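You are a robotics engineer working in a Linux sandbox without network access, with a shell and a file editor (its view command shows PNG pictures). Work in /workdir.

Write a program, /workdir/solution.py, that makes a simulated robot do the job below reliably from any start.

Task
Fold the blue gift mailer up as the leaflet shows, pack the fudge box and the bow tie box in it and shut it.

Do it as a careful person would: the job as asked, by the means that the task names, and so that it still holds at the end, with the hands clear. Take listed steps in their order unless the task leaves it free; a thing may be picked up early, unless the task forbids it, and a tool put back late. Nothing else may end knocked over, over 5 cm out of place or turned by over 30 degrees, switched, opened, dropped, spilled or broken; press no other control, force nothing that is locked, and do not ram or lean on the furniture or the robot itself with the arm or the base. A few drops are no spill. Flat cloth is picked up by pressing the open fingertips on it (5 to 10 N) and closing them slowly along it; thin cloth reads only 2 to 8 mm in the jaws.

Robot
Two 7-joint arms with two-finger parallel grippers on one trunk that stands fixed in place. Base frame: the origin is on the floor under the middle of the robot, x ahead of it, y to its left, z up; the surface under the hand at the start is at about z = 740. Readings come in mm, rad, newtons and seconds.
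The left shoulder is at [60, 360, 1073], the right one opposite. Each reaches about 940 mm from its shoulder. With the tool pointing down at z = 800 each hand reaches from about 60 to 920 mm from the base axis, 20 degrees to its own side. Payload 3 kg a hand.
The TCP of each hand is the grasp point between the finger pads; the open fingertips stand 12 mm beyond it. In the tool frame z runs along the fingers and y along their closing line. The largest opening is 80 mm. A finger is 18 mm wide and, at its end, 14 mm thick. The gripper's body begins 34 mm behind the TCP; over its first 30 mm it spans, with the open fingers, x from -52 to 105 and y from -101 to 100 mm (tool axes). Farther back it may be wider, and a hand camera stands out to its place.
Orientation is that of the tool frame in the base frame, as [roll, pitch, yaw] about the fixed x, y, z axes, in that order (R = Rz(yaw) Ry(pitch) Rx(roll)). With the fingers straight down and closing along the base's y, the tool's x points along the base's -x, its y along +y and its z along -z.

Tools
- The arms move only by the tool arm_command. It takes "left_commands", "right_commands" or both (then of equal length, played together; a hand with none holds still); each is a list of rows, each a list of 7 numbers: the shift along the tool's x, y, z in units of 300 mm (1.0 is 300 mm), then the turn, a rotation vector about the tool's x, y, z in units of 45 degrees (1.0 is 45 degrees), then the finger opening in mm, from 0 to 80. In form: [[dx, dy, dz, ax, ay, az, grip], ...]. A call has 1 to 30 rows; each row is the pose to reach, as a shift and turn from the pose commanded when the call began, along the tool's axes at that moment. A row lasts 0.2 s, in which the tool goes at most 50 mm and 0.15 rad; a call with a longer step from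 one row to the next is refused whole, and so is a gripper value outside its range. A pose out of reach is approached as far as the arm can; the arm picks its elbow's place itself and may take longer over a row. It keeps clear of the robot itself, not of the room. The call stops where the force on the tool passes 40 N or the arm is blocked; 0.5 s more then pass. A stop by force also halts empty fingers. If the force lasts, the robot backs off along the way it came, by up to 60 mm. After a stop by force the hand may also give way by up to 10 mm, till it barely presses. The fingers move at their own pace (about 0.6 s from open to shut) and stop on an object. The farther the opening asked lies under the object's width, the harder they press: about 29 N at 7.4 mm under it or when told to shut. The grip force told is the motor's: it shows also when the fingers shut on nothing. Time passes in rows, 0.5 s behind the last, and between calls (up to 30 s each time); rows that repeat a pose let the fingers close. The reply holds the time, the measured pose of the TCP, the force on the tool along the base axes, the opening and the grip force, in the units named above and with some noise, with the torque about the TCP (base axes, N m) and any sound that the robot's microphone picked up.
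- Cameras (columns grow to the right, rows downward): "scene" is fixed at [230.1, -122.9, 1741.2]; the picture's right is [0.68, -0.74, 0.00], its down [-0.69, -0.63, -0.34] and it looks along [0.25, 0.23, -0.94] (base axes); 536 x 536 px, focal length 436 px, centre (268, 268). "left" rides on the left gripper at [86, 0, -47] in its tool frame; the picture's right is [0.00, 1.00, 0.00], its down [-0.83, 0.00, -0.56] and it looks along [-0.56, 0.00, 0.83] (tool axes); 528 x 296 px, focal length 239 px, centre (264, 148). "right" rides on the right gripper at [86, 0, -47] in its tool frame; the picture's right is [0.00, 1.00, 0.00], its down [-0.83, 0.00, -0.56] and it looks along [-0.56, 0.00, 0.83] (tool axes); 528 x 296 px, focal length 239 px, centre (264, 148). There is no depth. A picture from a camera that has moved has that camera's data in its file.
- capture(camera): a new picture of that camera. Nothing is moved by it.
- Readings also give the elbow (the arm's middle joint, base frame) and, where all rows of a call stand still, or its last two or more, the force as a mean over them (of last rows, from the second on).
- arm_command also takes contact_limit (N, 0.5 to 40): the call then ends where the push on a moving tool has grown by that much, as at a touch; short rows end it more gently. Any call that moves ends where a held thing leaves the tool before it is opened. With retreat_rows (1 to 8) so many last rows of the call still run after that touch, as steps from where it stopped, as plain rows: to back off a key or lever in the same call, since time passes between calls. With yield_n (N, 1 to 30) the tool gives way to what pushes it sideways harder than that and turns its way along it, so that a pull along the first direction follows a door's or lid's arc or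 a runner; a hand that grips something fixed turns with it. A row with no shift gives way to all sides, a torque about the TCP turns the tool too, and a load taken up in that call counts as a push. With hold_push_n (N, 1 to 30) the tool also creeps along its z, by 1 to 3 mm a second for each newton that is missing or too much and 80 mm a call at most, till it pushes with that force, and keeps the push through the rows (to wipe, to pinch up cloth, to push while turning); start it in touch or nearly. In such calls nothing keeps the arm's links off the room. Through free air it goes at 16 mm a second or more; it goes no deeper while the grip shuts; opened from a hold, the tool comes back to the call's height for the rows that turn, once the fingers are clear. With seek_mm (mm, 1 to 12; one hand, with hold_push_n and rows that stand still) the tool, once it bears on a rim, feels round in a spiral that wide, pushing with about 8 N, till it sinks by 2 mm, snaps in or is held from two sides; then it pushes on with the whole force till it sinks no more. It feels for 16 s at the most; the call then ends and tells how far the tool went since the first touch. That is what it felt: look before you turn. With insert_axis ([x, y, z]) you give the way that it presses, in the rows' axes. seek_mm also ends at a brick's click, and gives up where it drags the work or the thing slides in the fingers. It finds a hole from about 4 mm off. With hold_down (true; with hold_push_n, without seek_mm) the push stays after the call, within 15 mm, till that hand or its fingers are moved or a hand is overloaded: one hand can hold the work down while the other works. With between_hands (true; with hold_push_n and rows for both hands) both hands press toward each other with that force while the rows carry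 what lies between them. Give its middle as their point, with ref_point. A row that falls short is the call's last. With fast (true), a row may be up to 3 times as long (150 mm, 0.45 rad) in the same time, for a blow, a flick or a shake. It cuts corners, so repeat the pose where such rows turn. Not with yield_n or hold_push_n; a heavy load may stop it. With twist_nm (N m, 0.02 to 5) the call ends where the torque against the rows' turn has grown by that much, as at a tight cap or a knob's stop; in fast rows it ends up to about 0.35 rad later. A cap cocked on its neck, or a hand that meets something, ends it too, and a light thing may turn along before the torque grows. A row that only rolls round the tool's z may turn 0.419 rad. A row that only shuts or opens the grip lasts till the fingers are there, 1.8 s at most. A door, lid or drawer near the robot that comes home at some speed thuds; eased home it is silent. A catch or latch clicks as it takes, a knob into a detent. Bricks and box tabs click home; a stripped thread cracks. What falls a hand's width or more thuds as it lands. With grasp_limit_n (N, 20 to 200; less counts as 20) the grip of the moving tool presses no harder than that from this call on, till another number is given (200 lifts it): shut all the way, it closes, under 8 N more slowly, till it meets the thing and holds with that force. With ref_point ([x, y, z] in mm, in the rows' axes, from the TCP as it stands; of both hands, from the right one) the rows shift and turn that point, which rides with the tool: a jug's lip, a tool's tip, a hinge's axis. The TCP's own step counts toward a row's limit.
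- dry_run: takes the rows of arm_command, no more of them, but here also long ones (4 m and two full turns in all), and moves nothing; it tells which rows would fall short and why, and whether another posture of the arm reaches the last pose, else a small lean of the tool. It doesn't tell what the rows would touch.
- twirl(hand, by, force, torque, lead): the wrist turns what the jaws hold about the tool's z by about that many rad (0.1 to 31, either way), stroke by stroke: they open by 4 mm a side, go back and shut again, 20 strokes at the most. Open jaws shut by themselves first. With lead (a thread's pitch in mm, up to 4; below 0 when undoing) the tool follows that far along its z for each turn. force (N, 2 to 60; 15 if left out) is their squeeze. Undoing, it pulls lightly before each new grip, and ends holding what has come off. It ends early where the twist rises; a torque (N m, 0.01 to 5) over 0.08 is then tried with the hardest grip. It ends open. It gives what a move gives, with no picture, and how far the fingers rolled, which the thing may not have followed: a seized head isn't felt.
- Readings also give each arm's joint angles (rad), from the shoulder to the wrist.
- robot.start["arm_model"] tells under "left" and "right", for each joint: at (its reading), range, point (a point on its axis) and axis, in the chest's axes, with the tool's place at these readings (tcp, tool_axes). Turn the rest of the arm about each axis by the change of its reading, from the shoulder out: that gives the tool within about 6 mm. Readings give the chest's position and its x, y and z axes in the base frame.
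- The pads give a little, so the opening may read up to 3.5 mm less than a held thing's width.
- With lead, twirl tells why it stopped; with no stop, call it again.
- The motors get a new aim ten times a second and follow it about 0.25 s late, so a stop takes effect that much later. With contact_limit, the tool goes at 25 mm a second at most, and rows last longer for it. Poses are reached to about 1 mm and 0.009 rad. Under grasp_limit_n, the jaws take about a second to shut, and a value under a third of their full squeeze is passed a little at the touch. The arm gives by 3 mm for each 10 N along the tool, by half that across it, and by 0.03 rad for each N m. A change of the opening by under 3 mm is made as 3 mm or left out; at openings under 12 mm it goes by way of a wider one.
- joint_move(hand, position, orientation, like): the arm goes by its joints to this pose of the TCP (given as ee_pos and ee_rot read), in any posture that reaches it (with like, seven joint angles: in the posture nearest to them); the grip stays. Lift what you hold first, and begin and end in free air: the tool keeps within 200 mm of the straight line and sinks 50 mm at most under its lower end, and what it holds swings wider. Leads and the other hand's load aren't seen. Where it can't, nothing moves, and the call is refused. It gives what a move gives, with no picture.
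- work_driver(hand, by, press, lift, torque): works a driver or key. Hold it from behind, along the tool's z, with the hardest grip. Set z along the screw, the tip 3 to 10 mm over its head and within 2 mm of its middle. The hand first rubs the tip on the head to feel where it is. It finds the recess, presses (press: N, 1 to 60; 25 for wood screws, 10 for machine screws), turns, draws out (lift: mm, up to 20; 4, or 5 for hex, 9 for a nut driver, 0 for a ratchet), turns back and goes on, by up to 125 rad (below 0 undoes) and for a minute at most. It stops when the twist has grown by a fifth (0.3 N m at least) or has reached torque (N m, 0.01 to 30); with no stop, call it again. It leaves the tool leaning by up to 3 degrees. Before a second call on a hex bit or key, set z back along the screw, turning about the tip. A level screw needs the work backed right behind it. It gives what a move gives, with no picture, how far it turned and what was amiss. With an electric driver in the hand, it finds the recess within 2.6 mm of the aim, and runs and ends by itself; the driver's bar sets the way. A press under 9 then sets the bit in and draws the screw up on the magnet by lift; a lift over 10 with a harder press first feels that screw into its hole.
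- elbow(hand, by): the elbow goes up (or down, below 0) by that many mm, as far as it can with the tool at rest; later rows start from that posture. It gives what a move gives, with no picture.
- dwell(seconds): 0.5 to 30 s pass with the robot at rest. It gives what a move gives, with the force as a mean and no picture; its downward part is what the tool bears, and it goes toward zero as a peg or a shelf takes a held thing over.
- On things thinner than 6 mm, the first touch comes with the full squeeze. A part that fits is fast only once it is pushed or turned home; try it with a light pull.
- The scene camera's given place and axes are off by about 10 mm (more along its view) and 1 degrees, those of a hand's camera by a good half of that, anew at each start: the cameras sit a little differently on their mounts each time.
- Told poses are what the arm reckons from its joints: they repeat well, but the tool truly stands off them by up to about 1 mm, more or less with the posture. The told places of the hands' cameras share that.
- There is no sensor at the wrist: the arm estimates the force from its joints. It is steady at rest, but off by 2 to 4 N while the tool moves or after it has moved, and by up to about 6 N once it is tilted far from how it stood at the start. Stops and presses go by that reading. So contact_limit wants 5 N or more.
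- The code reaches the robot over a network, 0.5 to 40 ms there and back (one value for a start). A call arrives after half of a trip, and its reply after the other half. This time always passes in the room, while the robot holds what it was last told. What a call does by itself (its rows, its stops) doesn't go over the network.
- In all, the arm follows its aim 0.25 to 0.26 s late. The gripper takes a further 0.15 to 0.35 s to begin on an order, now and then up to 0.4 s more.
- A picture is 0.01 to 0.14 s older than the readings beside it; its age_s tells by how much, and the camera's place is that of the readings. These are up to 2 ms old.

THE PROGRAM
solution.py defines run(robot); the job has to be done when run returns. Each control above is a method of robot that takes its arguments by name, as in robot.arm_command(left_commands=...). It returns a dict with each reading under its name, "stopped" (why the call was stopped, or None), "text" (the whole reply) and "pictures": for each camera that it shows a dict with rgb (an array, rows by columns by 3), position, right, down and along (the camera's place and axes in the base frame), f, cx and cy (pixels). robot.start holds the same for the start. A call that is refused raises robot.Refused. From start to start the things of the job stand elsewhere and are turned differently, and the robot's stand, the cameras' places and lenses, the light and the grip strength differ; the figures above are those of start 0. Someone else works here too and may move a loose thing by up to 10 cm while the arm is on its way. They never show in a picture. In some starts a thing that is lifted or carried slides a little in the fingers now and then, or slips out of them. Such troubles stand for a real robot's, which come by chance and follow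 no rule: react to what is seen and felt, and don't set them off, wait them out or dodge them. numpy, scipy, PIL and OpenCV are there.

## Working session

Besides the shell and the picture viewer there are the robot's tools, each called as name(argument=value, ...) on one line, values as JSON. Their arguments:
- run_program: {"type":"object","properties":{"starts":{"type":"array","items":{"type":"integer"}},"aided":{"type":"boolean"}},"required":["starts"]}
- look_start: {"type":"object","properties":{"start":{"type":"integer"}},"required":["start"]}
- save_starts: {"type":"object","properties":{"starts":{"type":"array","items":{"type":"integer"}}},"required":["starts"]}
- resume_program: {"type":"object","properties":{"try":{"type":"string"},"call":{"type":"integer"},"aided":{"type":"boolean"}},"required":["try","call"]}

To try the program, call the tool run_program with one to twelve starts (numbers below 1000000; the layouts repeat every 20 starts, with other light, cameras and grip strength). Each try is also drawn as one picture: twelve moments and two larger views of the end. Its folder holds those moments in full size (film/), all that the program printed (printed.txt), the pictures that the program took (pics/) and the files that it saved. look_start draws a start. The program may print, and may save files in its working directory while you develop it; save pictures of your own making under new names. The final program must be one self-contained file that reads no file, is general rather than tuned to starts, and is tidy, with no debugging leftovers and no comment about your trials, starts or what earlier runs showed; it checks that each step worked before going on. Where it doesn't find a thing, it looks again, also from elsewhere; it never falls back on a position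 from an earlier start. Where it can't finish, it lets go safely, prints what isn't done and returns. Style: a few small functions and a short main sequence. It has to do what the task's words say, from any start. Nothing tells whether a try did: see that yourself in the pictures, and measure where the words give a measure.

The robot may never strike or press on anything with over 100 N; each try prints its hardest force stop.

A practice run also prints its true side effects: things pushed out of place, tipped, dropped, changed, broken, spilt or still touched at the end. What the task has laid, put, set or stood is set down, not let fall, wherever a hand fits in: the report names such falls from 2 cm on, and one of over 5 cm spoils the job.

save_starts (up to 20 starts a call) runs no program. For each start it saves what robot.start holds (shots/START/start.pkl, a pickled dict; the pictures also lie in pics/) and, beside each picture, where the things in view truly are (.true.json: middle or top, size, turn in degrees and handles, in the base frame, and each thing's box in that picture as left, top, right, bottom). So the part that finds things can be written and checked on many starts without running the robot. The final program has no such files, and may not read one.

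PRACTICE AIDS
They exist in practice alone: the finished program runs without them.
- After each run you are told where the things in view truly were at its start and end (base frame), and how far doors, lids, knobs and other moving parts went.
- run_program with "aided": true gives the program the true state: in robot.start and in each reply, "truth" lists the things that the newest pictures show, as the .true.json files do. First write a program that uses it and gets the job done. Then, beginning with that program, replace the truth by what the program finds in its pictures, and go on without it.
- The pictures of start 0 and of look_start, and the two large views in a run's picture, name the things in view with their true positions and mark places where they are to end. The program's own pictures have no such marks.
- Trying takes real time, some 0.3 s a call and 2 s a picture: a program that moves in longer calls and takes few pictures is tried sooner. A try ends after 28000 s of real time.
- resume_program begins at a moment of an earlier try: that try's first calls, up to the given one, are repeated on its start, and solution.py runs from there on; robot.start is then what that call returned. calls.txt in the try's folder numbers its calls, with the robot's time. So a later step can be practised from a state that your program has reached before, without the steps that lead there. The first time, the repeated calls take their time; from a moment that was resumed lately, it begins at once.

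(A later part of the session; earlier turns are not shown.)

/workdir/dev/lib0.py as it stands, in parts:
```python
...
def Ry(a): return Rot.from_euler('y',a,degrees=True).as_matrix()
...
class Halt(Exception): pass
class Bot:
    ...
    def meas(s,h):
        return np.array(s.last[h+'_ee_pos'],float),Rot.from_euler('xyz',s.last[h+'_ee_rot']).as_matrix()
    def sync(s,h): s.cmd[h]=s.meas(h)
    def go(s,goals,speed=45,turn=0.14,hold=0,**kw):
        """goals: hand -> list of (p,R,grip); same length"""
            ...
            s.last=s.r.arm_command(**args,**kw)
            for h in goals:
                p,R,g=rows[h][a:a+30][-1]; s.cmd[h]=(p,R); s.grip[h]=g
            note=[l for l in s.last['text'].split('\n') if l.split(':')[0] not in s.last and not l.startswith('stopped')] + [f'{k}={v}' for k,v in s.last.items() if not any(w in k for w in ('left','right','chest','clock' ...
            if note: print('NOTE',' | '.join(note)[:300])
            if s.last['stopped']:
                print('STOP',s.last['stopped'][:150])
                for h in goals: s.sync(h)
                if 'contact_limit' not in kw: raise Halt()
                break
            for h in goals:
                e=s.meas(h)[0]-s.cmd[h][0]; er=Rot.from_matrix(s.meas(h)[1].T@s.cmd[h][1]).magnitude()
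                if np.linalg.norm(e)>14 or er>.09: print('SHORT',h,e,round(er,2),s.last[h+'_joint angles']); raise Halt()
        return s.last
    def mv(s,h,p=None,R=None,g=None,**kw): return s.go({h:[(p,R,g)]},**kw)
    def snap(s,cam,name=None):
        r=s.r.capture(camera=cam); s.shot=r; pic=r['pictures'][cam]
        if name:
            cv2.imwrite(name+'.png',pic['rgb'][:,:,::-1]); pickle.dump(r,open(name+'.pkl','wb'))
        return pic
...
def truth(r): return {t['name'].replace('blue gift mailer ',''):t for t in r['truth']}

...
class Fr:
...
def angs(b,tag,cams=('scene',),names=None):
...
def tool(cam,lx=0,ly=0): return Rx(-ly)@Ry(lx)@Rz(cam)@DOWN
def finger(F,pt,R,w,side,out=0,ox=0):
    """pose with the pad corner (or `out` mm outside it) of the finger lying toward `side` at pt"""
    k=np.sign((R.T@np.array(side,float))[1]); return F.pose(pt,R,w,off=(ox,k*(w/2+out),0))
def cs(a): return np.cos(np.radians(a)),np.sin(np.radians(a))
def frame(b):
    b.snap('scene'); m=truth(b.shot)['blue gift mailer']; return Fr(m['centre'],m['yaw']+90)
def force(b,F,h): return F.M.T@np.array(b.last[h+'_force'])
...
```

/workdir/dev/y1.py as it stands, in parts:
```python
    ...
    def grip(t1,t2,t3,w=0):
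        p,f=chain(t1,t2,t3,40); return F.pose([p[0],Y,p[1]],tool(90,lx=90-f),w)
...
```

```bash
cd /workdir
cat > dev/y3.py <<'EOF'
def roll(b,F,h,hinge,o,L,cam,sink=8,extra=1.3,back=11):
    o=np.array([*o,0.]); hinge=np.array([*hinge,0.]); Z=np.array([0,0,1.])
    turn=lambda rho:Rot.from_rotvec(np.cross(o,Z)*np.radians(rho)).as_matrix()@tool(cam)
    def pose(u,z,rho,w): return finger(F,hinge+o*u+Z*z,turn(rho),w,o)
    wc=L+back-14; w0=wc+10; r0=-np.degrees(2.6/wc)
    b.go({h:[pose(L+5,100,r0,w0)]}); b.go({h:[pose(L+5,12,r0,w0)]},speed=25); b.sync(h)
    def rep(tag):
        p,R=b.meas(h); w=b.last[h+'_width']; k=np.sign((R.T@F.M@o)[1]); B=F.M.T@(p+R@[0,k*w/2,12]-F.c)-hinge
        print(tag,'F',force(b,F,h),'g',b.last[h+'_grasp_force'],'w',w,'B',np.array([B@o,B[2]]),'rho %.1f'%np.degrees(np.arcsin((F.M.T@R[:,2])@o)),end=' '); angs(b,'',(h,))
    b.go({h:[pose(L+5,.5-sink,r0+extra,w0)]},speed=4,hold=1)
    w=w0
    for dw in (6,3,3,3,3,3):
        w-=dw; b.mv(h,g=w,hold=2); print(b.last[h+'_grasp_force'],end=' ')
        if b.last[h+'_grasp_force']>10 and w<wc: break
    rep('grip')
    p0,R0=b.cmd[h]; wm=b.last[h+'_width']; k=np.sign((R0.T@F.M@o)[1]); off=np.array([0,-k*(wm/2+14),12]); P=p0+R0@off
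    for rho in (5,12,19,26,32):
        n=12; ps=[]
        r_prev=getattr(b,'rp',r0+extra) if rho>5 else r0+extra
        for r in np.linspace(r_prev,rho,9)[1:]:
            R=F.M@turn(r); ps.append((P-R@off,R,w))
        b.rp=rho; b.go({h:ps},turn=.02); rep(rho)
    p,R=b.cmd[h]; b.mv(h,p+[0,0,30],speed=8); b.go({h:[pose(L+5,100,0,w0)]}); angs(b,'free',(h,))
def main(b):
    b.mv('left',[450,330,1050])
    roll(b,frame(b),'right',(-56.6,-45),(-1,0),62.8,90)
    roll(b,frame(b),'right',(228.8,-20),(1,0),56.7,90)
    roll(b,frame(b),'right',(0,-163),(0,-1),60,0,back=7)
    b.mv('right',[450,-330,1050])
    roll(b,frame(b),'left',(0,163),(0,1),60,0,back=7)
    b.mv('left',[450,330,1050]); angs(b,'end'); b.r.dwell(seconds=.5)
EOF
cat dev/lib0.py dev/y3.py > solution.py
```

```text
(no output)
```

run_program(starts=[12], aided=true)

```text
start 12: the program ran to its end; ended at 16 s after 11 calls; force stops 1, the hardest at 57 N; side effects: post box front is still touched; picture: runs/018_start12/film.png
truly, at the start (base frame, mm): blue gift mailer middle [453.0, 1.0, 741.0], turned -92.0 degrees; fudge box middle [481.0, -343.0, 749.0], turned 102.0 degrees; blue gift mailer inside top [457.0, 1.0, 743.0], turned -92.0 degrees; bow tie box middle [493.0, 328.0, 749.0], turned 135.0 degrees; blue gift mailer left inner wall middle [459.0, 195.0, 741.0], turned to 0.0 degrees (shut 90.0, open 0.0); blue gift mailer left back ear middle [543.0, 114.0, 741.0], turned to 0.0 degrees (shut 90.0, open 0.0); blue gift mailer left wall top middle [458.0, 161.0, 741.0], turned to 0.0 degrees (shut 90.0, open 0.0); blue gift mailer left outer wall middle [457.0, 126.0, 741.0], turned to -0.0 degrees (shut 90.0, open 0.0); blue gift mailer right inner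 wall middle [448.0, -193.0, 741.0], turned to 0.0 degrees (shut 90.0, open 0.0); blue gift mailer left lid wing middle [631.0, 101.0, 741.0], turned to 0.0 degrees (shut 90.0, open 0.0); blue gift mailer right lid wing middle [625.0, -109.0, 741.0], turned to 0.0 degrees (shut 90.0, open 0.0); blue gift mailer right back ear middle [537.0, -116.0, 741.0], turned to 0.0 degrees (shut 90.0, open 0.0); blue gift mailer right wall top middle [449.0, -159.0, 741.0], turned to 0.0 degrees (shut 90.0, open 0.0); blue gift mailer right outer wall middle [450.0, -124.0, 741.0], turned to -0.0 degrees (shut 90.0, open 0.0); blue gift mailer left front ear middle [370.0, 118.0, 741.0], turned to -0.0 degrees (shut 90.0, open 0.0); blue gift mailer back wall middle [541.0, -1.0, 741.0], turned to -0.0 degrees (shut 90.0, open 0.0)
truly, at the end (base frame, mm): blue gift mailer middle [457.0, 1.0, 742.0], turned -92.0 degrees; fudge box middle [481.0, -343.0, 749.0], turned 102.0 degrees; blue gift mailer inside top [461.0, 1.0, 743.0], turned -92.0 degrees; bow tie box middle [493.0, 328.0, 749.0], turned 135.0 degrees; blue gift mailer front wall middle [370.0, 4.0, 742.0], turned to 0.0 degrees (shut 90.0, open 0.0); blue gift mailer right front ear middle [367.0, -111.0, 742.0], turned to 0.4 degrees (shut 90.0, open 0.0); blue gift mailer right outer wall middle [453.0, -124.0, 742.0], turned to 0.2 degrees (shut 90.0, open 0.0); blue gift mailer right wall top middle [452.0, -159.0, 742.0], turned to -0.0 degrees (shut 90.0, open 0.0); blue gift mailer left front ear middle [374.0, 119.0, 742.0], turned to 0.0 degrees (shut 90.0, open 0.0); blue gift mailer right inner wall middle [451.0, -193.0, 742.0], turned to -0.0 degrees (shut 90.0, open 0.0); blue gift mailer back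 wall middle [545.0, -2.0, 742.0], turned to -0.1 degrees (shut 90.0, open 0.0); blue gift mailer left outer wall middle [461.0, 126.0, 742.0], turned to 0.2 degrees (shut 90.0, open 0.0); blue gift mailer right back ear middle [540.0, -117.0, 742.0], turned to 0.0 degrees (shut 90.0, open 0.0); blue gift mailer left wall top middle [462.0, 161.0, 742.0], turned to 0.0 degrees (shut 90.0, open 0.0); blue gift mailer left back ear middle [548.0, 113.0, 742.0], turned to 0.1 degrees (shut 90.0, open 0.0); blue gift mailer left inner wall middle [464.0, 195.0, 742.0], turned to 0.0 degrees (shut 90.0, open 0.0)
truly, parts that move: blue gift mailer left inner wall turns from 90 (shut) to 0 (open) degrees: 0 at the start, 0 to 0 on the way, 0 at the end; blue gift mailer left back ear turns from 90 (shut) to 0 (open) degrees: 0 at the start, 0 to 0.1 on the way, 0.1 at the end; blue gift mailer left wall top turns from 90 (shut) to 0 (open) degrees: 0 at the start, 0 to 0 on the way, 0 at the end; blue gift mailer left outer wall turns from 90 (shut) to 0 (open) degrees: -0 at the start, -0 to 0.2 on the way, 0.2 at the end; blue gift mailer right inner wall turns from 90 (shut) to 0 (open) degrees: 0 at the start, 0 to 0 on the way, -0 at the end; blue gift mailer left lid wing turns from 90 (shut) to 0 (open) degrees: 0 at the start, 0 to 0 on the way, 0 at the end; blue gift mailer right lid wing turns from 90 (shut) to 0 (open) degrees: 0 at the start, 0 to 0 on the way, 0 at the end; blue gift mailer right back ear turns from 90 (shut) to 0 (open) degrees: 0 at the start, 0 to 0 on the way, 0 at the end
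1.7 9.8 7.2 11.9 grip F [-6.9 -3.2 22.8] g 11.9 w 58.6 B [62.4  0.7] rho -2.0  ([454.0, 2.0, 742.0], -92.0, 0) 
STOP stopped in row 4 (right hand): the force on the tool passed its limit at 57 N (the readings are from after the stop); the commanded pose is now the me
halted
```

```bash
cd /workdir && cat runs/018_start12/calls.txt | tail -4; python3 - <<'EOF'
import pickle,numpy as np
np.set_printoptions(precision=3,suppress=True,linewidth=200)
s=pickle.load(open('shots/12/start.pkl','rb'))
m=s['arm_model']['right']
print(m.keys() if hasattr(m,'keys') else type(m))
print(str(m)[:1500])
print([k for k in s if k not in('pictures','arm_model','text')])
EOF
cat > dev/y4.py <<'EOF'
def main(b):
    h='right'; p,R=b.meas(h); b.grip[h]=60
    q=lambda tag:print(tag,np.round(b.last[h+'_joint angles'],2).tolist(),b.last[h+'_elbow'],b.last[h+'_force'])
    q('now'); b.mv(h,p+[0,0,45],speed=10); b.sync(h); p,R=b.cmd[h]; q('up')
    tip=p+R[:,2]*12
    def sweep():
        for r in (2,5,10,20,30,0):
            R2=Ry(r)@R; b.mv(h,tip-R2[:,2]*12,R2,turn=.05); q(r)
    sweep()
    b.last=b.r.elbow(hand=h,by=-150); q('elbow'); print(b.last['text'][:200])
    sweep()
EOF
cat dev/lib0.py dev/y4.py > solution.py
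```

```text
8 13.5 s arm_command
9 15.0 s arm_command
10 15.0 s capture
11 16.2 s arm_command
dict_keys(['at', 'range', 'point', 'axis', 'slides', 'tcp', 'tool_axes'])
{'at': [0.07924, 0.03211, 0.01169, 2.10225, 0.0, 1.00793, 0.08954], 'range': [[-2.86234, 2.86234], [-1.72788, 1.72788], [-2.86234, 2.86234], [0.10472, 3.03687], [-2.86234, 2.86234], [-0.57596, 3.12414], [-3.64774, 2.07694]], 'point': [[60.0, -360.0, 0.0], [60.0, -360.0, 0.0], [70.1, -359.2, 315.8], [152.3, -351.7, 313.2], [519.4, -318.2, 177.7], [519.4, -318.2, 177.7], [606.9, -310.1, 70.7]], 'axis': [[0.0, 0.0, 1.0], [-0.0791, 0.9969, 0.0], [0.0321, 0.0025, 0.9995], [-0.0908, 0.9959, 0.0004], [0.8418, 0.077, -0.5343], [-0.0909, 0.9959, 0.0004], [-0.0009, 0.0003, -1.0]], 'slides': [False, False, False, False, False, False, False], 'tcp': [606.8, -310.1, -29.3], 'tool_axes': [[-1.0, -0.0014, 0.0009], [-0.0014, 1.0, 0.0003], [-0.0009, 0.0003, -1.0]]}
['stopped', 'clock', 'left_ee_pos', 'left_ee_rot', 'left_force', 'left_ft_torque', 'left_width', 'left_grasp_force', 'left_joint angles', 'left_elbow', 'right_ee_pos', 'right_ee_rot', 'right_force', 'right_ft_torque', 'right_width', 'right_grasp_force', 'right_joint angles', 'right_elbow', 'chest position', 'chest axes']
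```

resume_program(try="018_start12", call=9, aided=true)

```text
start 12: the program ran to its end; ended at 35 s after 14 calls; force stops 0; side effects: none; picture: runs/019_start12/film.png
truly, at the start (base frame, mm): blue gift mailer middle [453.0, 1.0, 741.0], turned -92.0 degrees; fudge box middle [481.0, -343.0, 749.0], turned 102.0 degrees; blue gift mailer inside top [457.0, 1.0, 743.0], turned -92.0 degrees; bow tie box middle [493.0, 328.0, 749.0], turned 135.0 degrees; blue gift mailer left inner wall middle [459.0, 195.0, 741.0], turned to 0.0 degrees (shut 90.0, open 0.0); blue gift mailer left back ear middle [543.0, 114.0, 741.0], turned to 0.0 degrees (shut 90.0, open 0.0); blue gift mailer left wall top middle [458.0, 161.0, 741.0], turned to 0.0 degrees (shut 90.0, open 0.0); blue gift mailer left outer wall middle [457.0, 126.0, 741.0], turned to -0.0 degrees (shut 90.0, open 0.0); blue gift mailer right inner wall middle [448.0, -193.0, 741.0], turned to 0.0 degrees (shut 90.0, open 0.0); blue gift mailer left lid wing middle [631.0, 101.0, 741.0], turned to 0.0 degrees (shut 90.0, open 0.0); blue gift mailer right lid wing middle [625.0, -109.0, 741.0], turned to 0.0 degrees (shut 90.0, open 0.0); blue gift mailer right back ear middle [537.0, -116.0, 741.0], turned to 0.0 degrees (shut 90.0, open 0.0); blue gift mailer right wall top middle [449.0, -159.0, 741.0], turned to 0.0 degrees (shut 90.0, open 0.0); blue gift mailer right outer wall middle [450.0, -124.0, 741.0], turned to -0.0 degrees (shut 90.0, open 0.0); blue gift mailer left front ear middle [370.0, 118.0, 741.0], turned to -0.0 degrees (shut 90.0, open 0.0); blue gift mailer back wall middle [541.0, -1.0, 741.0], turned to -0.0 degrees (shut 90.0, open 0.0)
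truly, at the end (base frame, mm): blue gift mailer middle [456.0, 2.0, 742.0], turned -92.0 degrees; fudge box middle [481.0, -343.0, 749.0], turned 102.0 degrees; blue gift mailer inside top [460.0, 1.0, 743.0], turned -92.0 degrees; bow tie box middle [493.0, 328.0, 749.0], turned 135.0 degrees; blue gift mailer front wall middle [368.0, 4.0, 742.0], turned to 0.4 degrees (shut 90.0, open 0.0); blue gift mailer right front ear middle [366.0, -111.0, 742.0], turned to 0.0 degrees (shut 90.0, open 0.0); blue gift mailer right outer wall middle [452.0, -123.0, 742.0], turned to 0.0 degrees (shut 90.0, open 0.0); blue gift mailer left front ear middle [372.0, 119.0, 742.0], turned to 0.0 degrees (shut 90.0, open 0.0); blue gift mailer right inner wall middle [450.0, -192.0, 742.0], turned to -0.0 degrees (shut 90.0, open 0.0); blue gift mailer back wall middle [544.0, -1.0, 742.0], turned to -0.0 degrees (shut 90.0, open 0.0); blue gift mailer right back ear middle [539.0, -116.0, 742.0], turned to 0.0 degrees (shut 90.0, open 0.0); blue gift mailer left outer wall middle [459.0, 127.0, 742.0], turned to 0.0 degrees (shut 90.0, open 0.0); blue gift mailer left wall top middle [460.0, 161.0, 742.0], turned to 0.0 degrees (shut 90.0, open 0.0); blue gift mailer left back ear middle [545.0, 114.0, 742.0], turned to 0.0 degrees (shut 90.0, open 0.0); blue gift mailer left inner wall middle [461.0, 196.0, 742.0], turned to 0.0 degrees (shut 90.0, open 0.0); blue gift mailer lid middle [630.0, -3.0, 742.0], turned to 0.0 degrees (shut 90.0, open 0.0)
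truly, parts that move: blue gift mailer left inner wall turns from 90 (shut) to 0 (open) degrees: 0 at the start, 0 to 0 on the way, 0 at the end; blue gift mailer left back ear turns from 90 (shut) to 0 (open) degrees: 0 at the start, 0 to 0 on the way, 0 at the end; blue gift mailer left wall top turns from 90 (shut) to 0 (open) degrees: 0 at the start, 0 to 0 on the way, 0 at the end; blue gift mailer left outer wall turns from 90 (shut) to 0 (open) degrees: -0 at the start, -0 to -0 on the way, 0 at the end; blue gift mailer right inner wall turns from 90 (shut) to 0 (open) degrees: 0 at the start, 0 to 0 on the way, -0 at the end; blue gift mailer left lid wing turns from 90 (shut) to 0 (open) degrees: 0 at the start, 0 to 0 on the way, 0 at the end; blue gift mailer right lid wing turns from 90 (shut) to 0 (open) degrees: 0 at the start, 0 to 0 on the way, 0 at the end; blue gift mailer right back ear turns from 90 (shut) to 0 (open) degrees: 0 at the start, 0 to 0 on the way, 0 at the end
now [0.61, 0.44, 0.13, 2.53, -0.5, 0.17, -0.33] [225.9, -232.0, 1323.0] [-7.0, -3.0, 22.8]
up [0.49, 0.33, 0.25, 2.57, -0.4, 0.25, -0.43] [207.0, -258.1, 1346.0] [0.5, 0.9, 0.1]
2 [0.44, 0.33, 0.3, 2.56, -0.34, 0.29, -0.48] [209.9, -261.2, 1346.0] [0.3, 0.4, 0.4]
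5 [0.37, 0.35, 0.37, 2.54, -0.26, 0.34, -0.57] [217.2, -266.9, 1344.0] [-0.9, 1.2, -0.2]
10 [0.28, 0.37, 0.45, 2.5, -0.16, 0.42, -0.68] [226.0, -274.1, 1341.0] [-0.2, 0.8, 0.1]
20 [0.17, 0.43, 0.54, 2.4, -0.02, 0.61, -0.83] [247.1, -285.0, 1330.1] [0.6, 1.2, -0.7]
30 [0.11, 0.51, 0.57, 2.3, 0.05, 0.81, -0.9] [269.0, -292.0, 1313.9] [-0.1, 1.6, -0.2]
0 [0.49, 0.33, 0.26, 2.57, -0.4, 0.25, -0.42] [207.2, -258.9, 1347.1] [0.1, 0.4, -0.3]
elbow [-0.61, 1.08, 1.25, 2.45, -1.49, 1.01, 0.21] [343.2, -462.9, 1199.0] [-0.6, 0.0, 0.0]
clock: 27.5
left_ee_pos: [449.9, 329.7, 1050.1]
left_ee_rot: [-3.141, 0.0, -3.14]
left_force: [2.1, 1.4, -1.1]
left_ft_torque: [-0.22, 0.14, -0.13]
left_width: 80.0
left_grasp_force: 0.1
left_joint an
2 [-0.62, 1.09, 1.25, 2.44, -1.46, 1.01, 0.18] [344.0, -465.0, 1196.0] [-0.3, 0.5, -0.2]
5 [-0.62, 1.11, 1.25, 2.42, -1.4, 1.02, 0.12] [346.1, -467.1, 1189.9] [-0.6, 0.1, 0.9]
10 [-0.63, 1.14, 1.25, 2.39, -1.32, 1.04, 0.05] [348.0, -472.0, 1179.9] [-0.8, 0.2, 0.2]
20 [-0.63, 1.23, 1.26, 2.31, -1.15, 1.13, -0.09] [353.2, -478.1, 1155.1] [-0.1, 1.7, 0.4]
30 [-0.61, 1.29, 1.25, 2.21, -0.99, 1.22, -0.2] [358.8, -475.1, 1135.0] [-0.1, 1.0, 0.1]
0 [-0.61, 1.07, 1.25, 2.45, -1.49, 0.99, 0.2] [342.1, -462.1, 1202.0] [0.4, 1.6, 0.3]
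```

```bash
cd /workdir
python3 - <<'EOF'
s=open('dev/lib0.py').read()
s+='''
def elbow(b,h,z=1180):
    d=z-b.last[h+'_elbow'][2]
    if abs(d)>25: b.last=b.r.elbow(hand=h,by=float(d)); b.sync(h)
def q(b,h): return np.round(b.last[h+'_joint angles'],2).tolist()
'''
open('dev/lib0.py','w').write(s)
s=open('dev/y3.py').read()
s=s.replace("b.go({h:[pose(L+5,100,r0,w0)]}); b.go","b.go({h:[pose(L+5,100,r0,w0)]}); elbow(b,h,1220); b.go")
s=s.replace("    rep('grip')","    print(q(b,h)); rep('grip')")
open('dev/y3.py','w').write(s)
EOF
cat dev/lib0.py dev/y3.py > solution.py
```

```text
(no output)
```

run_program(starts=[12], aided=true)

```text
start 12: the program ran to its end; ended at 117 s after 96 calls; force stops 0; side effects: none; picture: runs/020_start12/film.png
truly, at the start (base frame, mm): blue gift mailer middle [453.0, 1.0, 741.0], turned -92.0 degrees; fudge box middle [481.0, -343.0, 749.0], turned 102.0 degrees; blue gift mailer inside top [457.0, 1.0, 743.0], turned -92.0 degrees; bow tie box middle [493.0, 328.0, 749.0], turned 135.0 degrees; blue gift mailer left inner wall middle [459.0, 195.0, 741.0], turned to 0.0 degrees (shut 90.0, open 0.0); blue gift mailer left back ear middle [543.0, 114.0, 741.0], turned to 0.0 degrees (shut 90.0, open 0.0); blue gift mailer left wall top middle [458.0, 161.0, 741.0], turned to 0.0 degrees (shut 90.0, open 0.0); blue gift mailer left outer wall middle [457.0, 126.0, 741.0], turned to -0.0 degrees (shut 90.0, open 0.0); blue gift mailer right inner wall middle [448.0, -193.0, 741.0], turned to 0.0 degrees (shut 90.0, open 0.0); blue gift mailer left lid wing middle [631.0, 101.0, 741.0], turned to 0.0 degrees (shut 90.0, open 0.0); blue gift mailer right lid wing middle [625.0, -109.0, 741.0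], turned to 0.0 degrees (shut 90.0, open 0.0); blue gift mailer right back ear middle [537.0, -116.0, 741.0], turned to 0.0 degrees (shut 90.0, open 0.0); blue gift mailer right wall top middle [449.0, -159.0, 741.0], turned to 0.0 degrees (shut 90.0, open 0.0); blue gift mailer right outer wall middle [450.0, -124.0, 741.0], turned to -0.0 degrees (shut 90.0, open 0.0); blue gift mailer left front ear middle [370.0, 118.0, 741.0], turned to -0.0 degrees (shut 90.0, open 0.0); blue gift mailer back wall middle [541.0, -1.0, 741.0], turned to -0.0 degrees (shut 90.0, open 0.0)
truly, at the end (base frame, mm): blue gift mailer middle [449.0, 1.0, 742.0], turned -92.0 degrees; fudge box middle [481.0, -343.0, 749.0], turned 102.0 degrees; blue gift mailer inside top [453.0, 1.0, 743.0], turned -92.0 degrees; bow tie box middle [493.0, 328.0, 749.0], turned 135.0 degrees; blue gift mailer left inner wall middle [455.0, 195.0, 744.0], turned to 5.7 degrees (shut 90.0, open 0.0); blue gift mailer right inner wall middle [442.0, -193.0, 744.0], turned to 5.9 degrees (shut 90.0, open 0.0); blue gift mailer left wall top middle [454.0, 161.0, 742.0], turned to -0.5 degrees (shut 90.0, open 0.0); blue gift mailer right wall top middle [443.0, -159.0, 742.0], turned to -0.9 degrees (shut 90.0, open 0.0); blue gift mailer left outer wall middle [453.0, 126.0, 742.0], turned to 0.0 degrees (shut 90.0, open 0.0); blue gift mailer right outer wall middle [444.0, -124.0, 742.0], turned to 0.1 degrees (shut 90.0, open 0.0); blue gift mailer left front ear middle [367.0, 119.0, 747.0], turned to -0.0 degrees (shut 90.0, open 0.0); blue gift mailer right back ear middle [531.0, -117.0, 742.0], turned to 0.0 degrees (shut 90.0, open 0.0); blue gift mailer right front ear middle [359.0,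 -111.0, 747.0], turned to -0.0 degrees (shut 90.0, open 0.0); blue gift mailer left back ear middle [539.0, 113.0, 742.0], turned to 0.0 degrees (shut 90.0, open 0.0); blue gift mailer right lid wing middle [620.0, -110.0, 742.0], turned to 0.0 degrees (shut 90.0, open 0.0); blue gift mailer left lid wing middle [627.0, 100.0, 742.0], turned to 0.0 degrees (shut 90.0, open 0.0)
truly, parts that move: blue gift mailer left inner wall turns from 90 (shut) to 0 (open) degrees: 0 at the start, 0 to 24.4 on the way, 5.7 at the end; blue gift mailer left back ear turns from 90 (shut) to 0 (open) degrees: 0 at the start, 0 to 0 on the way, 0 at the end; blue gift mailer left wall top turns from 90 (shut) to 0 (open) degrees: 0 at the start, -0.5 to 10.6 on the way, -0.5 at the end; blue gift mailer left outer wall turns from 90 (shut) to 0 (open) degrees: -0 at the start, -0.3 to -0 on the way, 0 at the end; blue gift mailer right inner wall turns from 90 (shut) to 0 (open) degrees: 0 at the start, 0 to 24.4 on the way, 5.9 at the end; blue gift mailer left lid wing turns from 90 (shut) to 0 (open) degrees: 0 at the start, 0 to 0 on the way, 0 at the end; blue gift mailer right lid wing turns from 90 (shut) to 0 (open) degrees: 0 at the start, 0 to 0 on the way, 0 at the end; blue gift mailer right back ear turns from 90 (shut) to 0 (open) degrees: 0 at the start, 0 to 0 on the way, 0 at the end
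], -92.0, 0) fw=21
26 F [-5.3 -1.9 17.4] g 4.5 w 59.2 B [55.4 32.1] rho 24.6  ([453.0, 1.0, 741.0], -92.0, 0) fw=30
32 F [-2.   1.8 17.2] g 0.1 w 56.5 B [49.6 38.2] rho 31.1  ([452.0, 1.0, 741.0], -92.0, 0) fw=11
free ([452.0, 1.0, 742.0], -92.0, 0) fw=11
4.0 4.9 8.1 7.6 9.1 7.8 [0.26, 1.06, 0.29, 1.28, -0.32, 0.87, -0.92]
grip F [ 3.5 -0.7 13. ] g 7.8 w 44.4 B [55.2  1.4] rho -1.6  ([451.0, 1.0, 742.0], -92.0, 0) tf=1
5 F [ 2.6 -0.4 15. ] g 7.0 w 44.4 B [55.   7.6] rho 4.5  ([451.0, 1.0, 742.0], -92.0, 0) tf=6
12 F [ 1.4 -1.2 11.5] g 0.1 w 41.8 B [51.6 13.3] rho 11.7  ([451.0, 1.0, 742.0], -92.0, 0) 
19 F [ 1.2 -2.5 12.5] g 0.0 w 41.5 B [49.7 19.6] rho 18.8  ([451.0, 1.0, 742.0], -92.0, 0) 
26 F [ 2.9 -2.9 11.8] g 0.1 w 41.2 B [46.6 25.9] rho 25.8  ([451.0, 1.0, 742.0], -92.0, 0) 
32 F [ 2.9 -2.1 11.6] g 0.0 w 41.2 B [43.8 30.7] rho 31.8  ([451.0, 1.0, 742.0], -92.0, 0) 
free ([448.0, 1.0, 742.0], -92.0, 0) 
6.4 12.7 12.1 [-0.91, 0.91, 1.04, 2.49, -1.48, 0.71, 1.38]
grip F [-3.  -5.5 23.4] g 12.1 w 54.5 B [61.2  0.8] rho -2.1  ([448.0, 0.0, 742.0], -92.0, 0) fw=11
5 F [-2.1 -6.8 21.4] g 11.4 w 54.5 B [61.1  6.9] rho 3.6  ([448.0, 0.0, 742.0], -92.0, 0) fw=11 riw=6
12 F [-5.  -6.8 23.1] g 11.1 w 54.5 B [59.7 14.9] rho 10.8  ([448.0, 0.0, 742.0], -92.0, 0) fw=11 riw=11 rwt=2
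19 F [-5.  -7.6 24.1] g 11.0 w 54.2 B [57.2 22.4] rho 17.7  ([448.0, 0.0, 742.0], -92.0, 0) fw=11 riw=13 rwt=7
26 F [-3.6 -7.  23.6] g 9.6 w 53.9 B [53.7 30.5] rho 25.1  ([449.0, 0.0, 742.0], -92.0, 0) fw=11 riw=18 rwt=10
32 F [-4.  -6.1 24.1] g 7.7 w 53.4 B [50.1 36.4] rho 31.1  ([449.0, 0.0, 742.0], -92.0, 0) fw=11 riw=24 rwt=10
free ([449.0, 3.0, 742.0], -92.0, 0) fw=11 riw=6 rwt=-1
4.1 11.0 14.0 [-0.96, 1.02, 1.09, 2.45, -1.52, 0.82, 1.28]
grip F [-2.9  4.1 22.3] g 14.0 w 54.8 B [60.4  0.9] rho -2.2  ([449.0, 3.0, 742.0], -92.0, 0) fw=11
5 F [-2.5  4.7 19.4] g 14.1 w 54.5 B [60.1  6.8] rho 3.5  ([449.0, 3.0, 742.0], -92.0, 0) fw=11 liw=6
12 F [-1.7  5.1 20.4] g 12.9 w 54.5 B [59.1 14.4] rho 10.6  ([449.0, 3.0, 742.0], -92.0, 0) fw=11 liw=10 lwt=2
19 F [-1.6  5.2 18.5] g 12.3 w 54.2 B [56.5 22.3] rho 17.8  ([449.0, 3.0, 742.0], -92.0, 0) fw=11 liw=13 lwt=7
26 F [-4.4  7.9 22.6] g 10.6 w 53.9 B [53.2 30.7] rho 25.2  ([449.0, 2.0, 742.0], -92.0, 0) fw=11 liw=18 lwt=11
32 F [-2.1  7.8 21.7] g 8.9 w 53.4 B [49.3 36.6] rho 31.2  ([449.0, 2.0, 742.0], -92.0, 0) fw=11 liw=24 lwt=11
free ([449.0, 1.0, 742.0], -92.0, 0) fw=11 liw=6 riw=6
end ([449.0, 1.0, 742.0], -92.0, 0) liw=6 riw=6 rwt=-1
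```

```bash
cd /workdir
cat > dev/st.py <<'EOF'
Z=np.array([0,0,1.]); SIDE={'left':1,'right':-1}
def frame(b):
    for c in ('scene','left','right'):
        b.snap(c); m=truth(b.shot).get('blue gift mailer')
        if m: return Fr(m['centre'],m['yaw']+90)
def calm(b,h,least=.7):
    if b.last[h+'_joint angles'][5]<least: b.last=b.r.elbow(hand=h,by=-120.)
    b.sync(h)
def press(b,h,want,zero):
    for _ in range(4):
        miss=want-(b.last[h+'_force'][2]-zero)
        if abs(miss)<2.5: break
        b.mv(h,b.cmd[h][0]-Z*min(miss*.35,6),speed=3)
def roll(b,F,h,hinge,o,L,cam,back):
    o=np.array([*o,0.]); hinge=np.array([*hinge,0.])
    turn=lambda rho:Rot.from_rotvec(np.cross(o,Z)*np.radians(rho)).as_matrix()@tool(cam)
    pose=lambda u,z,rho,w:finger(F,hinge+o*u+Z*z,turn(rho),w,o)
    wc=L+back-14; w=wc+10; r0=-np.degrees(2.6/wc)+1.3
    b.go({h:[pose(L+5,80,r0,w)]}); calm(b,h); b.go({h:[pose(L+5,10,r0,w)]},speed=25); b.sync(h); zero=b.last[h+'_force'][2]
    b.go({h:[pose(L+5,-5,r0,w)]},speed=4); press(b,h,23,zero)
    for dw in (6,3,3,3,3,3):
        w-=dw; b.mv(h,g=w,hold=2)
        if b.last[h+'_grasp_force']>10 and w<wc: break
    g0=b.last[h+'_grasp_force']
    p0,R0=b.cmd[h]; k=np.sign((R0.T@F.M@o)[1]); off=np.array([0,-k*(b.last[h+'_width']/2+14),12]); P=p0+R0@off
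    b.go({h:[(P-F.M@turn(r)@off,F.M@turn(r),w) for r in np.linspace(r0,32,31)[1:]]})
    print('roll',o[:2],'g',g0,b.last[h+'_grasp_force'],'F',force(b,F,h),q(b,h))
    b.mv(h,b.cmd[h][0]+30*Z,speed=8); b.go({h:[pose(L+5,80,0,w)]})
def park(b,h,x=450,z=1000): b.mv(h,[x,330*SIDE[h],z])
def s0(b):
    park(b,'right'); park(b,'left')
    roll(b,frame(b),'left',(0,163),(0,1),60,0,7); park(b,'left')
    roll(b,frame(b),'right',(0,-163),(0,-1),60,0,7)
    roll(b,frame(b),'right',(228.8,-20),(1,0),56.7,90,9)
    roll(b,frame(b),'right',(-56.6,-45),(-1,0),62.8,90,9); park(b,'right')
    angs(b,'s0',('scene','right'))
def hold(b,F,h,x,y,w,want=20):
    s=SIDE[h]; P=lambda z:F.pose([x,y*s,z],tool(-90*s,ly=23*s),w,off=(9,0,0))
    b.go({h:[F.pose([x,(y+40)*s,110],tool(-90*s,ly=23*s),w)]}); calm(b,h,.5); b.go({h:[P(14)]},speed=25); b.sync(h); zero=b.last[h+'_force'][2]
    b.go({h:[P(-2)]},speed=4); press(b,h,want,zero)
def unhold(b,F,h):
    p=b.cmd[h][0]; b.mv(h,p+16*Z,speed=5); b.mv(h,p+F.M@[0,45*SIDE[h],110],speed=30)
def arc(L,a,r_end,lag=8):
    """pad corner (out from the hinge, height) that holds a panel at angle a"""
    c,s=cs(a)
    if a>90: return r_end*c+1.5*s,1.5+r_end*s-1.5*c
    return L*c+1.5*s-2.5*min(1,(90-a)/30),min(max(L*s-lag,1),r_end+1.5)
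def s1(b):
    F=frame(b); hold(b,F,'left',20,150,40); h='right'
    pad=lambda u,z:finger(F,[-56.6-u,25,z],tool(90,lx=-3),80,(-1,0,0))
    b.go({h:[pad(72,100)]}); calm(b,h); b.go({h:[pad(72,12)]},speed=25); b.sync(h); b.go({h:[pad(70,1.5)]},speed=4)
    for A in (range(10,50,5),range(50,95,10),(100,110,120,130,137)):
        b.go({h:[pad(*arc(62.8,a,50)) for a in A]},speed=6); print(force(b,F,h),end=''); angs(b,f'a{A[-1]}',(h,))
    b.go({h:[pad(*arc(62.8,a,50)) for a in (120,100,80)]+[pad(28,55),pad(28,120)]},speed=15); angs(b,'s1',(h,))
    unhold(b,F,'left')
def chain(t1,t2,t3,g):
    return np.array([56.6,1.5])+62.8*np.array(cs(t1))+109.4*np.array(cs(t1+t2))+g*np.array(cs(t1+t2+t3)),t1+t2+t3
def s2(b):
    h='right'; Y=25; F=frame(b)
    pad=lambda u,z,t=3,w=80:finger(F,[228.8+u,Y,z],tool(90,lx=t),w,(1,0,0))
    b.go({h:[pad(66,120)]}); calm(b,h); hold(b,F,'left',-25,150,20)
    b.go({h:[pad(66,12)]},speed=25); b.sync(h); b.go({h:[pad(64,1.5)]},speed=4)
    b.go({h:[pad(*arc(56.7,a,38)) for a in (*range(10,50,5),50,60,70)]},speed=6); angs(b,'a70',(h,))
    def grip(t1,t2,t3):
        p,f=chain(t1,t2,t3,38); return F.pose([p[0],Y,p[1]],tool(90,lx=90-f),0)
    p,f=chain(0,0,75,38)
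    b.go({h:[pad(p[0]-228.8+1.5,p[1],15,w) for w in (80,68,56,44,32,20,12)]+[grip(0,0,75)]},speed=10,turn=.05,hold=5,grasp_limit_n=20)
    print('w',b.last[h+'_width'],force(b,F,h)); angs(b,'pinch',(h,))
    for seg in (((5,4,70),(15,11,55),(30,21,35),(45,25,20)),((60,25,10),(75,25,5),(90,25,0)),((90,25,-15),),((90,25,-30),)):
        b.go({h:[grip(*t) for t in seg]},speed=12,turn=.05,hold=1); print(seg[-1],force(b,F,h),b.last[h+'_ft_torque'],end=''); angs(b,'',(h,'scene'))
EOF
cat > dev/go.sh <<'EOF'
#!/bin/bash
# usage: go.sh "s0 s1" : builds solution.py running those stages
cd /workdir; { cat dev/lib0.py dev/st.py; echo "def main(b):"; for s in $1; do echo "    $s(b); b.last=b.r.dwell(seconds=.5); print('END $s t',b.last['clock'])"; done; } > solution.py; python3 -m py_compile solution.py
EOF
chmod +x dev/go.sh; dev/go.sh "s0 s1 s2"
```

```text
(no output)
```

run_program(starts=[12], aided=true)

```text
start 12: the program ran to its end; ended at 41 s after 24 calls; force stops 1, the hardest at 41 N; side effects: post box right inner is still touched; picture: runs/021_start12/film.png
truly, at the start (base frame, mm): blue gift mailer middle [453.0, 1.0, 741.0], turned -92.0 degrees; fudge box middle [481.0, -343.0, 749.0], turned 102.0 degrees; blue gift mailer inside top [457.0, 1.0, 743.0], turned -92.0 degrees; bow tie box middle [493.0, 328.0, 749.0], turned 135.0 degrees; blue gift mailer left inner wall middle [459.0, 195.0, 741.0], turned to 0.0 degrees (shut 90.0, open 0.0); blue gift mailer left back ear middle [543.0, 114.0, 741.0], turned to 0.0 degrees (shut 90.0, open 0.0); blue gift mailer left wall top middle [458.0, 161.0, 741.0], turned to 0.0 degrees (shut 90.0, open 0.0); blue gift mailer left outer wall middle [457.0, 126.0, 741.0],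 turned to -0.0 degrees (shut 90.0, open 0.0); blue gift mailer right inner wall middle [448.0, -193.0, 741.0], turned to 0.0 degrees (shut 90.0, open 0.0); blue gift mailer left lid wing middle [631.0, 101.0, 741.0], turned to 0.0 degrees (shut 90.0, open 0.0); blue gift mailer right lid wing middle [625.0, -109.0, 741.0], turned to 0.0 degrees (shut 90.0, open 0.0); blue gift mailer right back ear middle [537.0, -116.0, 741.0], turned to 0.0 degrees (shut 90.0, open 0.0); blue gift mailer right wall top middle [449.0, -159.0, 741.0], turned to 0.0 degrees (shut 90.0, open 0.0); blue gift mailer right outer wall middle [450.0, -124.0, 741.0], turned to -0.0 degrees (shut 90.0, open 0.0); blue gift mailer left front ear middle [370.0, 118.0, 741.0], turned to -0.0 degrees (shut 90.0, open 0.0); blue gift mailer back wall middle [541.0, -1.0, 741.0], turned to -0.0 degrees (shut 90.0, open 0.0)
truly, at the end (base frame, mm): blue gift mailer middle [454.0, 1.0, 742.0], turned -92.0 degrees; fudge box middle [481.0, -343.0, 749.0], turned 102.0 degrees; blue gift mailer inside top [458.0, 1.0, 743.0], turned -92.0 degrees; bow tie box middle [493.0, 328.0, 749.0], turned 135.0 degrees; blue gift mailer right inner wall middle [447.0, -193.0, 741.0], turned to 0.0 degrees (shut 90.0, open 0.0); blue gift mailer right wall top middle [448.0, -159.0, 742.0], turned to -0.0 degrees (shut 90.0, open 0.0); blue gift mailer right outer wall middle [450.0, -124.0, 742.0], turned to 0.0 degrees (shut 90.0, open 0.0); blue gift mailer right front ear middle [363.0, -111.0, 742.0], turned to 0.0 degrees (shut 90.0, open 0.0); blue gift mailer right back ear middle [537.0, -116.0, 742.0], turned to 0.0 degrees (shut 90.0, open 0.0); blue gift mailer right lid wing middle [625.0,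 -110.0, 742.0], turned to 0.0 degrees (shut 90.0, open 0.0); blue gift mailer front wall middle [366.0, 4.0, 742.0], turned to 0.0 degrees (shut 90.0, open 0.0); blue gift mailer back wall middle [542.0, -2.0, 742.0], turned to -0.0 degrees (shut 90.0, open 0.0); blue gift mailer lid middle [628.0, -4.0, 742.0], turned to 0.0 degrees (shut 90.0, open 0.0); blue gift mailer left inner wall middle [460.0, 195.0, 744.0], turned to 5.6 degrees (shut 90.0, open 0.0); blue gift mailer left wall top middle [459.0, 161.0, 742.0], turned to -1.0 degrees (shut 90.0, open 0.0); blue gift mailer left outer wall middle [458.0, 126.0, 742.0], turned to 0.1 degrees (shut 90.0, open 0.0)
truly, parts that move: blue gift mailer left inner wall turns from 90 (shut) to 0 (open) degrees: 0 at the start, 0 to 24.1 on the way, 5.6 at the end; blue gift mailer left back ear turns from 90 (shut) to 0 (open) degrees: 0 at the start, 0 to 0 on the way, 0 at the end; blue gift mailer left wall top turns from 90 (shut) to 0 (open) degrees: 0 at the start, -1 to 11.1 on the way, -1 at the end; blue gift mailer left outer wall turns from 90 (shut) to 0 (open) degrees: -0 at the start, -0.1 to 0.1 on the way, 0.1 at the end; blue gift mailer right inner wall turns from 90 (shut) to 0 (open) degrees: 0 at the start, 0 to 0.3 on the way, 0 at the end; blue gift mailer left lid wing turns from 90 (shut) to 0 (open) degrees: 0 at the start, 0 to 0 on the way, 0 at the end; blue gift mailer right lid wing turns from 90 (shut) to 0 (open) degrees: 0 at the start, 0 to 0 on the way, 0 at the end; blue gift mailer right back ear turns from 90 (shut) to 0 (open) degrees: 0 at the start, 0 to 0 on the way, 0 at the end
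roll [0. 1.] g 14.6 9.0 F [-2.7  6.4 18.8] [-0.51, 0.86, 1.05, 2.29, -1.32, 1.31, 1.44]
STOP stopped in row 1 (right hand): the force on the tool passed its limit at 41 N (the readings are from after the stop); the commanded pose is now the me
halted
```

```bash
cd /workdir && tail -12 runs/021_start12/calls.txt | tr '\n' ';'
```

```text
13 26.9 s arm_command;14 28.2 s arm_command;15 29.8 s arm_command;16 29.8 s capture;17 31.4 s arm_command;18 34.1 s elbow;19 35.3 s arm_command;20 36.6 s arm_command;21 37.3 s arm_command;22 38.6 s arm_command;23 40.1 s arm_command;24 41.2 s arm_command;
```

```bash
cd /workdir
python3 - <<'EOF'
s=open('dev/st.py').read()
a=s.index("    b.go({h:[pose(L+5,-5,r0,w)]}"); e=s.index("    g0=b.last")
s=s[:a]+"""    b.go({h:[pose(L+5,-1.5,r0,w)]},speed=4); press(b,h,7,zero)
    b.go({h:[(None,None,w-d) for d in (3,6,9,12)]},hold=2); w-=12
    g1=b.last[h+'_grasp_force']; press(b,h,23,zero)
    for _ in range(3):
        if b.last[h+'_grasp_force']>11: break
        w-=3; b.mv(h,g=w,hold=2)
    print(g1,w,end=' ')
"""+s[e:]
s=s.replace("2.6/wc)+1.3","2.6/wc)+.7").replace("wc=L+back-14; w=wc+10","wc=L+back-12; w=wc+10")
open('dev/st.py','w').write(s)
EOF
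dev/go.sh "s0 s1 s2"
```

```text
(no output)
```

run_program(starts=[12], aided=true)

```text
start 12: the program ran to its end; ended at 22 s after 13 calls; force stops 0; side effects: none; picture: runs/022_start12/film.png
truly, at the start (base frame, mm): blue gift mailer middle [453.0, 1.0, 741.0], turned -92.0 degrees; fudge box middle [481.0, -343.0, 749.0], turned 102.0 degrees; blue gift mailer inside top [457.0, 1.0, 743.0], turned -92.0 degrees; bow tie box middle [493.0, 328.0, 749.0], turned 135.0 degrees; blue gift mailer left inner wall middle [459.0, 195.0, 741.0], turned to 0.0 degrees (shut 90.0, open 0.0); blue gift mailer left back ear middle [543.0, 114.0, 741.0], turned to 0.0 degrees (shut 90.0, open 0.0); blue gift mailer left wall top middle [458.0, 161.0, 741.0], turned to 0.0 degrees (shut 90.0, open 0.0); blue gift mailer left outer wall middle [457.0, 126.0, 741.0], turned to -0.0 degrees (shut 90.0, open 0.0); blue gift mailer right inner wall middle [448.0, -193.0, 741.0], turned to 0.0 degrees (shut 90.0, open 0.0); blue gift mailer left lid wing middle [631.0, 101.0, 741.0], turned to 0.0 degrees (shut 90.0, open 0.0); blue gift mailer right lid wing middle [625.0, -109.0, 741.0], turned to 0.0 degrees (shut 90.0, open 0.0); blue gift mailer right back ear middle [537.0, -116.0, 741.0], turned to 0.0 degrees (shut 90.0, open 0.0); blue gift mailer right wall top middle [449.0, -159.0, 741.0], turned to 0.0 degrees (shut 90.0, open 0.0); blue gift mailer right outer wall middle [450.0, -124.0, 741.0], turned to -0.0 degrees (shut 90.0, open 0.0); blue gift mailer left front ear middle [370.0, 118.0, 741.0], turned to -0.0 degrees (shut 90.0, open 0.0); blue gift mailer back wall middle [541.0, -1.0, 741.0], turned to -0.0 degrees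 (shut 90.0, open 0.0)
truly, at the end (base frame, mm): blue gift mailer middle [453.0, -6.0, 742.0], turned -91.0 degrees; fudge box middle [481.0, -343.0, 749.0], turned 102.0 degrees; blue gift mailer inside top [457.0, -6.0, 743.0], turned -91.0 degrees; bow tie box middle [493.0, 328.0, 749.0], turned 135.0 degrees; blue gift mailer left inner wall middle [458.0, 188.0, 747.0], turned to 9.4 degrees (shut 90.0, open 0.0); blue gift mailer left wall top middle [457.0, 154.0, 742.0], turned to 0.1 degrees (shut 90.0, open 0.0); blue gift mailer left outer wall middle [456.0, 119.0, 742.0], turned to 0.2 degrees (shut 90.0, open 0.0); blue gift mailer left back ear middle [543.0, 107.0, 742.0], turned to 0.0 degrees (shut 90.0, open 0.0); blue gift mailer left front ear middle [369.0, 111.0, 742.0], turned to 0.0 degrees (shut 90.0, open 0.0); blue gift mailer left lid wing middle [630.0, 95.0, 742.0], turned to 0.0 degrees (shut 90.0, open 0.0); blue gift mailer back wall middle [541.0, -8.0, 742.0], turned to -0.0 degrees (shut 90.0, open 0.0); blue gift mailer front wall middle [366.0, -4.0, 742.0], turned to 0.0 degrees (shut 90.0, open 0.0); blue gift mailer lid middle [628.0, -10.0, 742.0], turned to 0.0 degrees (shut 90.0, open 0.0); blue gift mailer right inner wall middle [449.0, -200.0, 742.0], turned to 0.0 degrees (shut 90.0, open 0.0); blue gift mailer right wall top middle [450.0, -166.0, 742.0], turned to 0.0 degrees (shut 90.0, open 0.0); blue gift mailer right outer wall middle [450.0, -131.0, 742.0], turned to -0.0 degrees (shut 90.0, open 0.0)
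truly, parts that move: blue gift mailer left inner wall turns from 90 (shut) to 0 (open) degrees: 0 at the start, 0 to 29.7 on the way, 9.4 at the end; blue gift mailer left back ear turns from 90 (shut) to 0 (open) degrees: 0 at the start, 0 to 0 on the way, 0 at the end; blue gift mailer left wall top turns from 90 (shut) to 0 (open) degrees: 0 at the start, -0.2 to 4.1 on the way, 0.1 at the end; blue gift mailer left outer wall turns from 90 (shut) to 0 (open) degrees: -0 at the start, -0.1 to 0.2 on the way, 0.2 at the end; blue gift mailer right inner wall turns from 90 (shut) to 0 (open) degrees: 0 at the start, 0 to 0 on the way, 0 at the end; blue gift mailer left lid wing turns from 90 (shut) to 0 (open) degrees: 0 at the start, 0 to 0 on the way, 0 at the end; blue gift mailer right lid wing turns from 90 (shut) to 0 (open) degrees: 0 at the start, 0 to 0 on the way, 0 at the end; blue gift mailer right back ear turns from 90 (shut) to 0 (open) degrees: 0 at the start, 0 to 0 on the way, 0 at the end
2.3 50 roll [0. 1.] g 14.7 11.2 F [-1.8  7.8 18.2] [-0.52, 0.89, 1.06, 2.28, -1.33, 1.34, 1.45]
STOP stopped in row 3 (left hand): the held thing left the tool; the commanded pose is now the measured one
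halted
```

```bash
cd /workdir && python3 - <<'EOF'
s=open('dev/st.py').read()
s=s.replace("b.mv(h,b.cmd[h][0]+30*Z,speed=8); b.go({h:[pose(L+5,80,0,w)]})","p=b.cmd[h][0]; b.go({h:[(p+4*Z,None,w),(p+8*Z,None,w+8),(p+32*Z,None,w+8)]},speed=6); b.go({h:[pose(L+5,80,0,w+8)]})")
open('dev/st.py','w').write(s)
s=open('dev/lib0.py').read()
s=s.replace("if 'contact_limit' not in kw: raise Halt()","if 'contact_limit' not in kw and 'left the tool' not in s.last['stopped']: raise Halt()")
open('dev/lib0.py','w').write(s)
EOF
dev/go.sh "s0 s1 s2"
```

```text
(no output)
```

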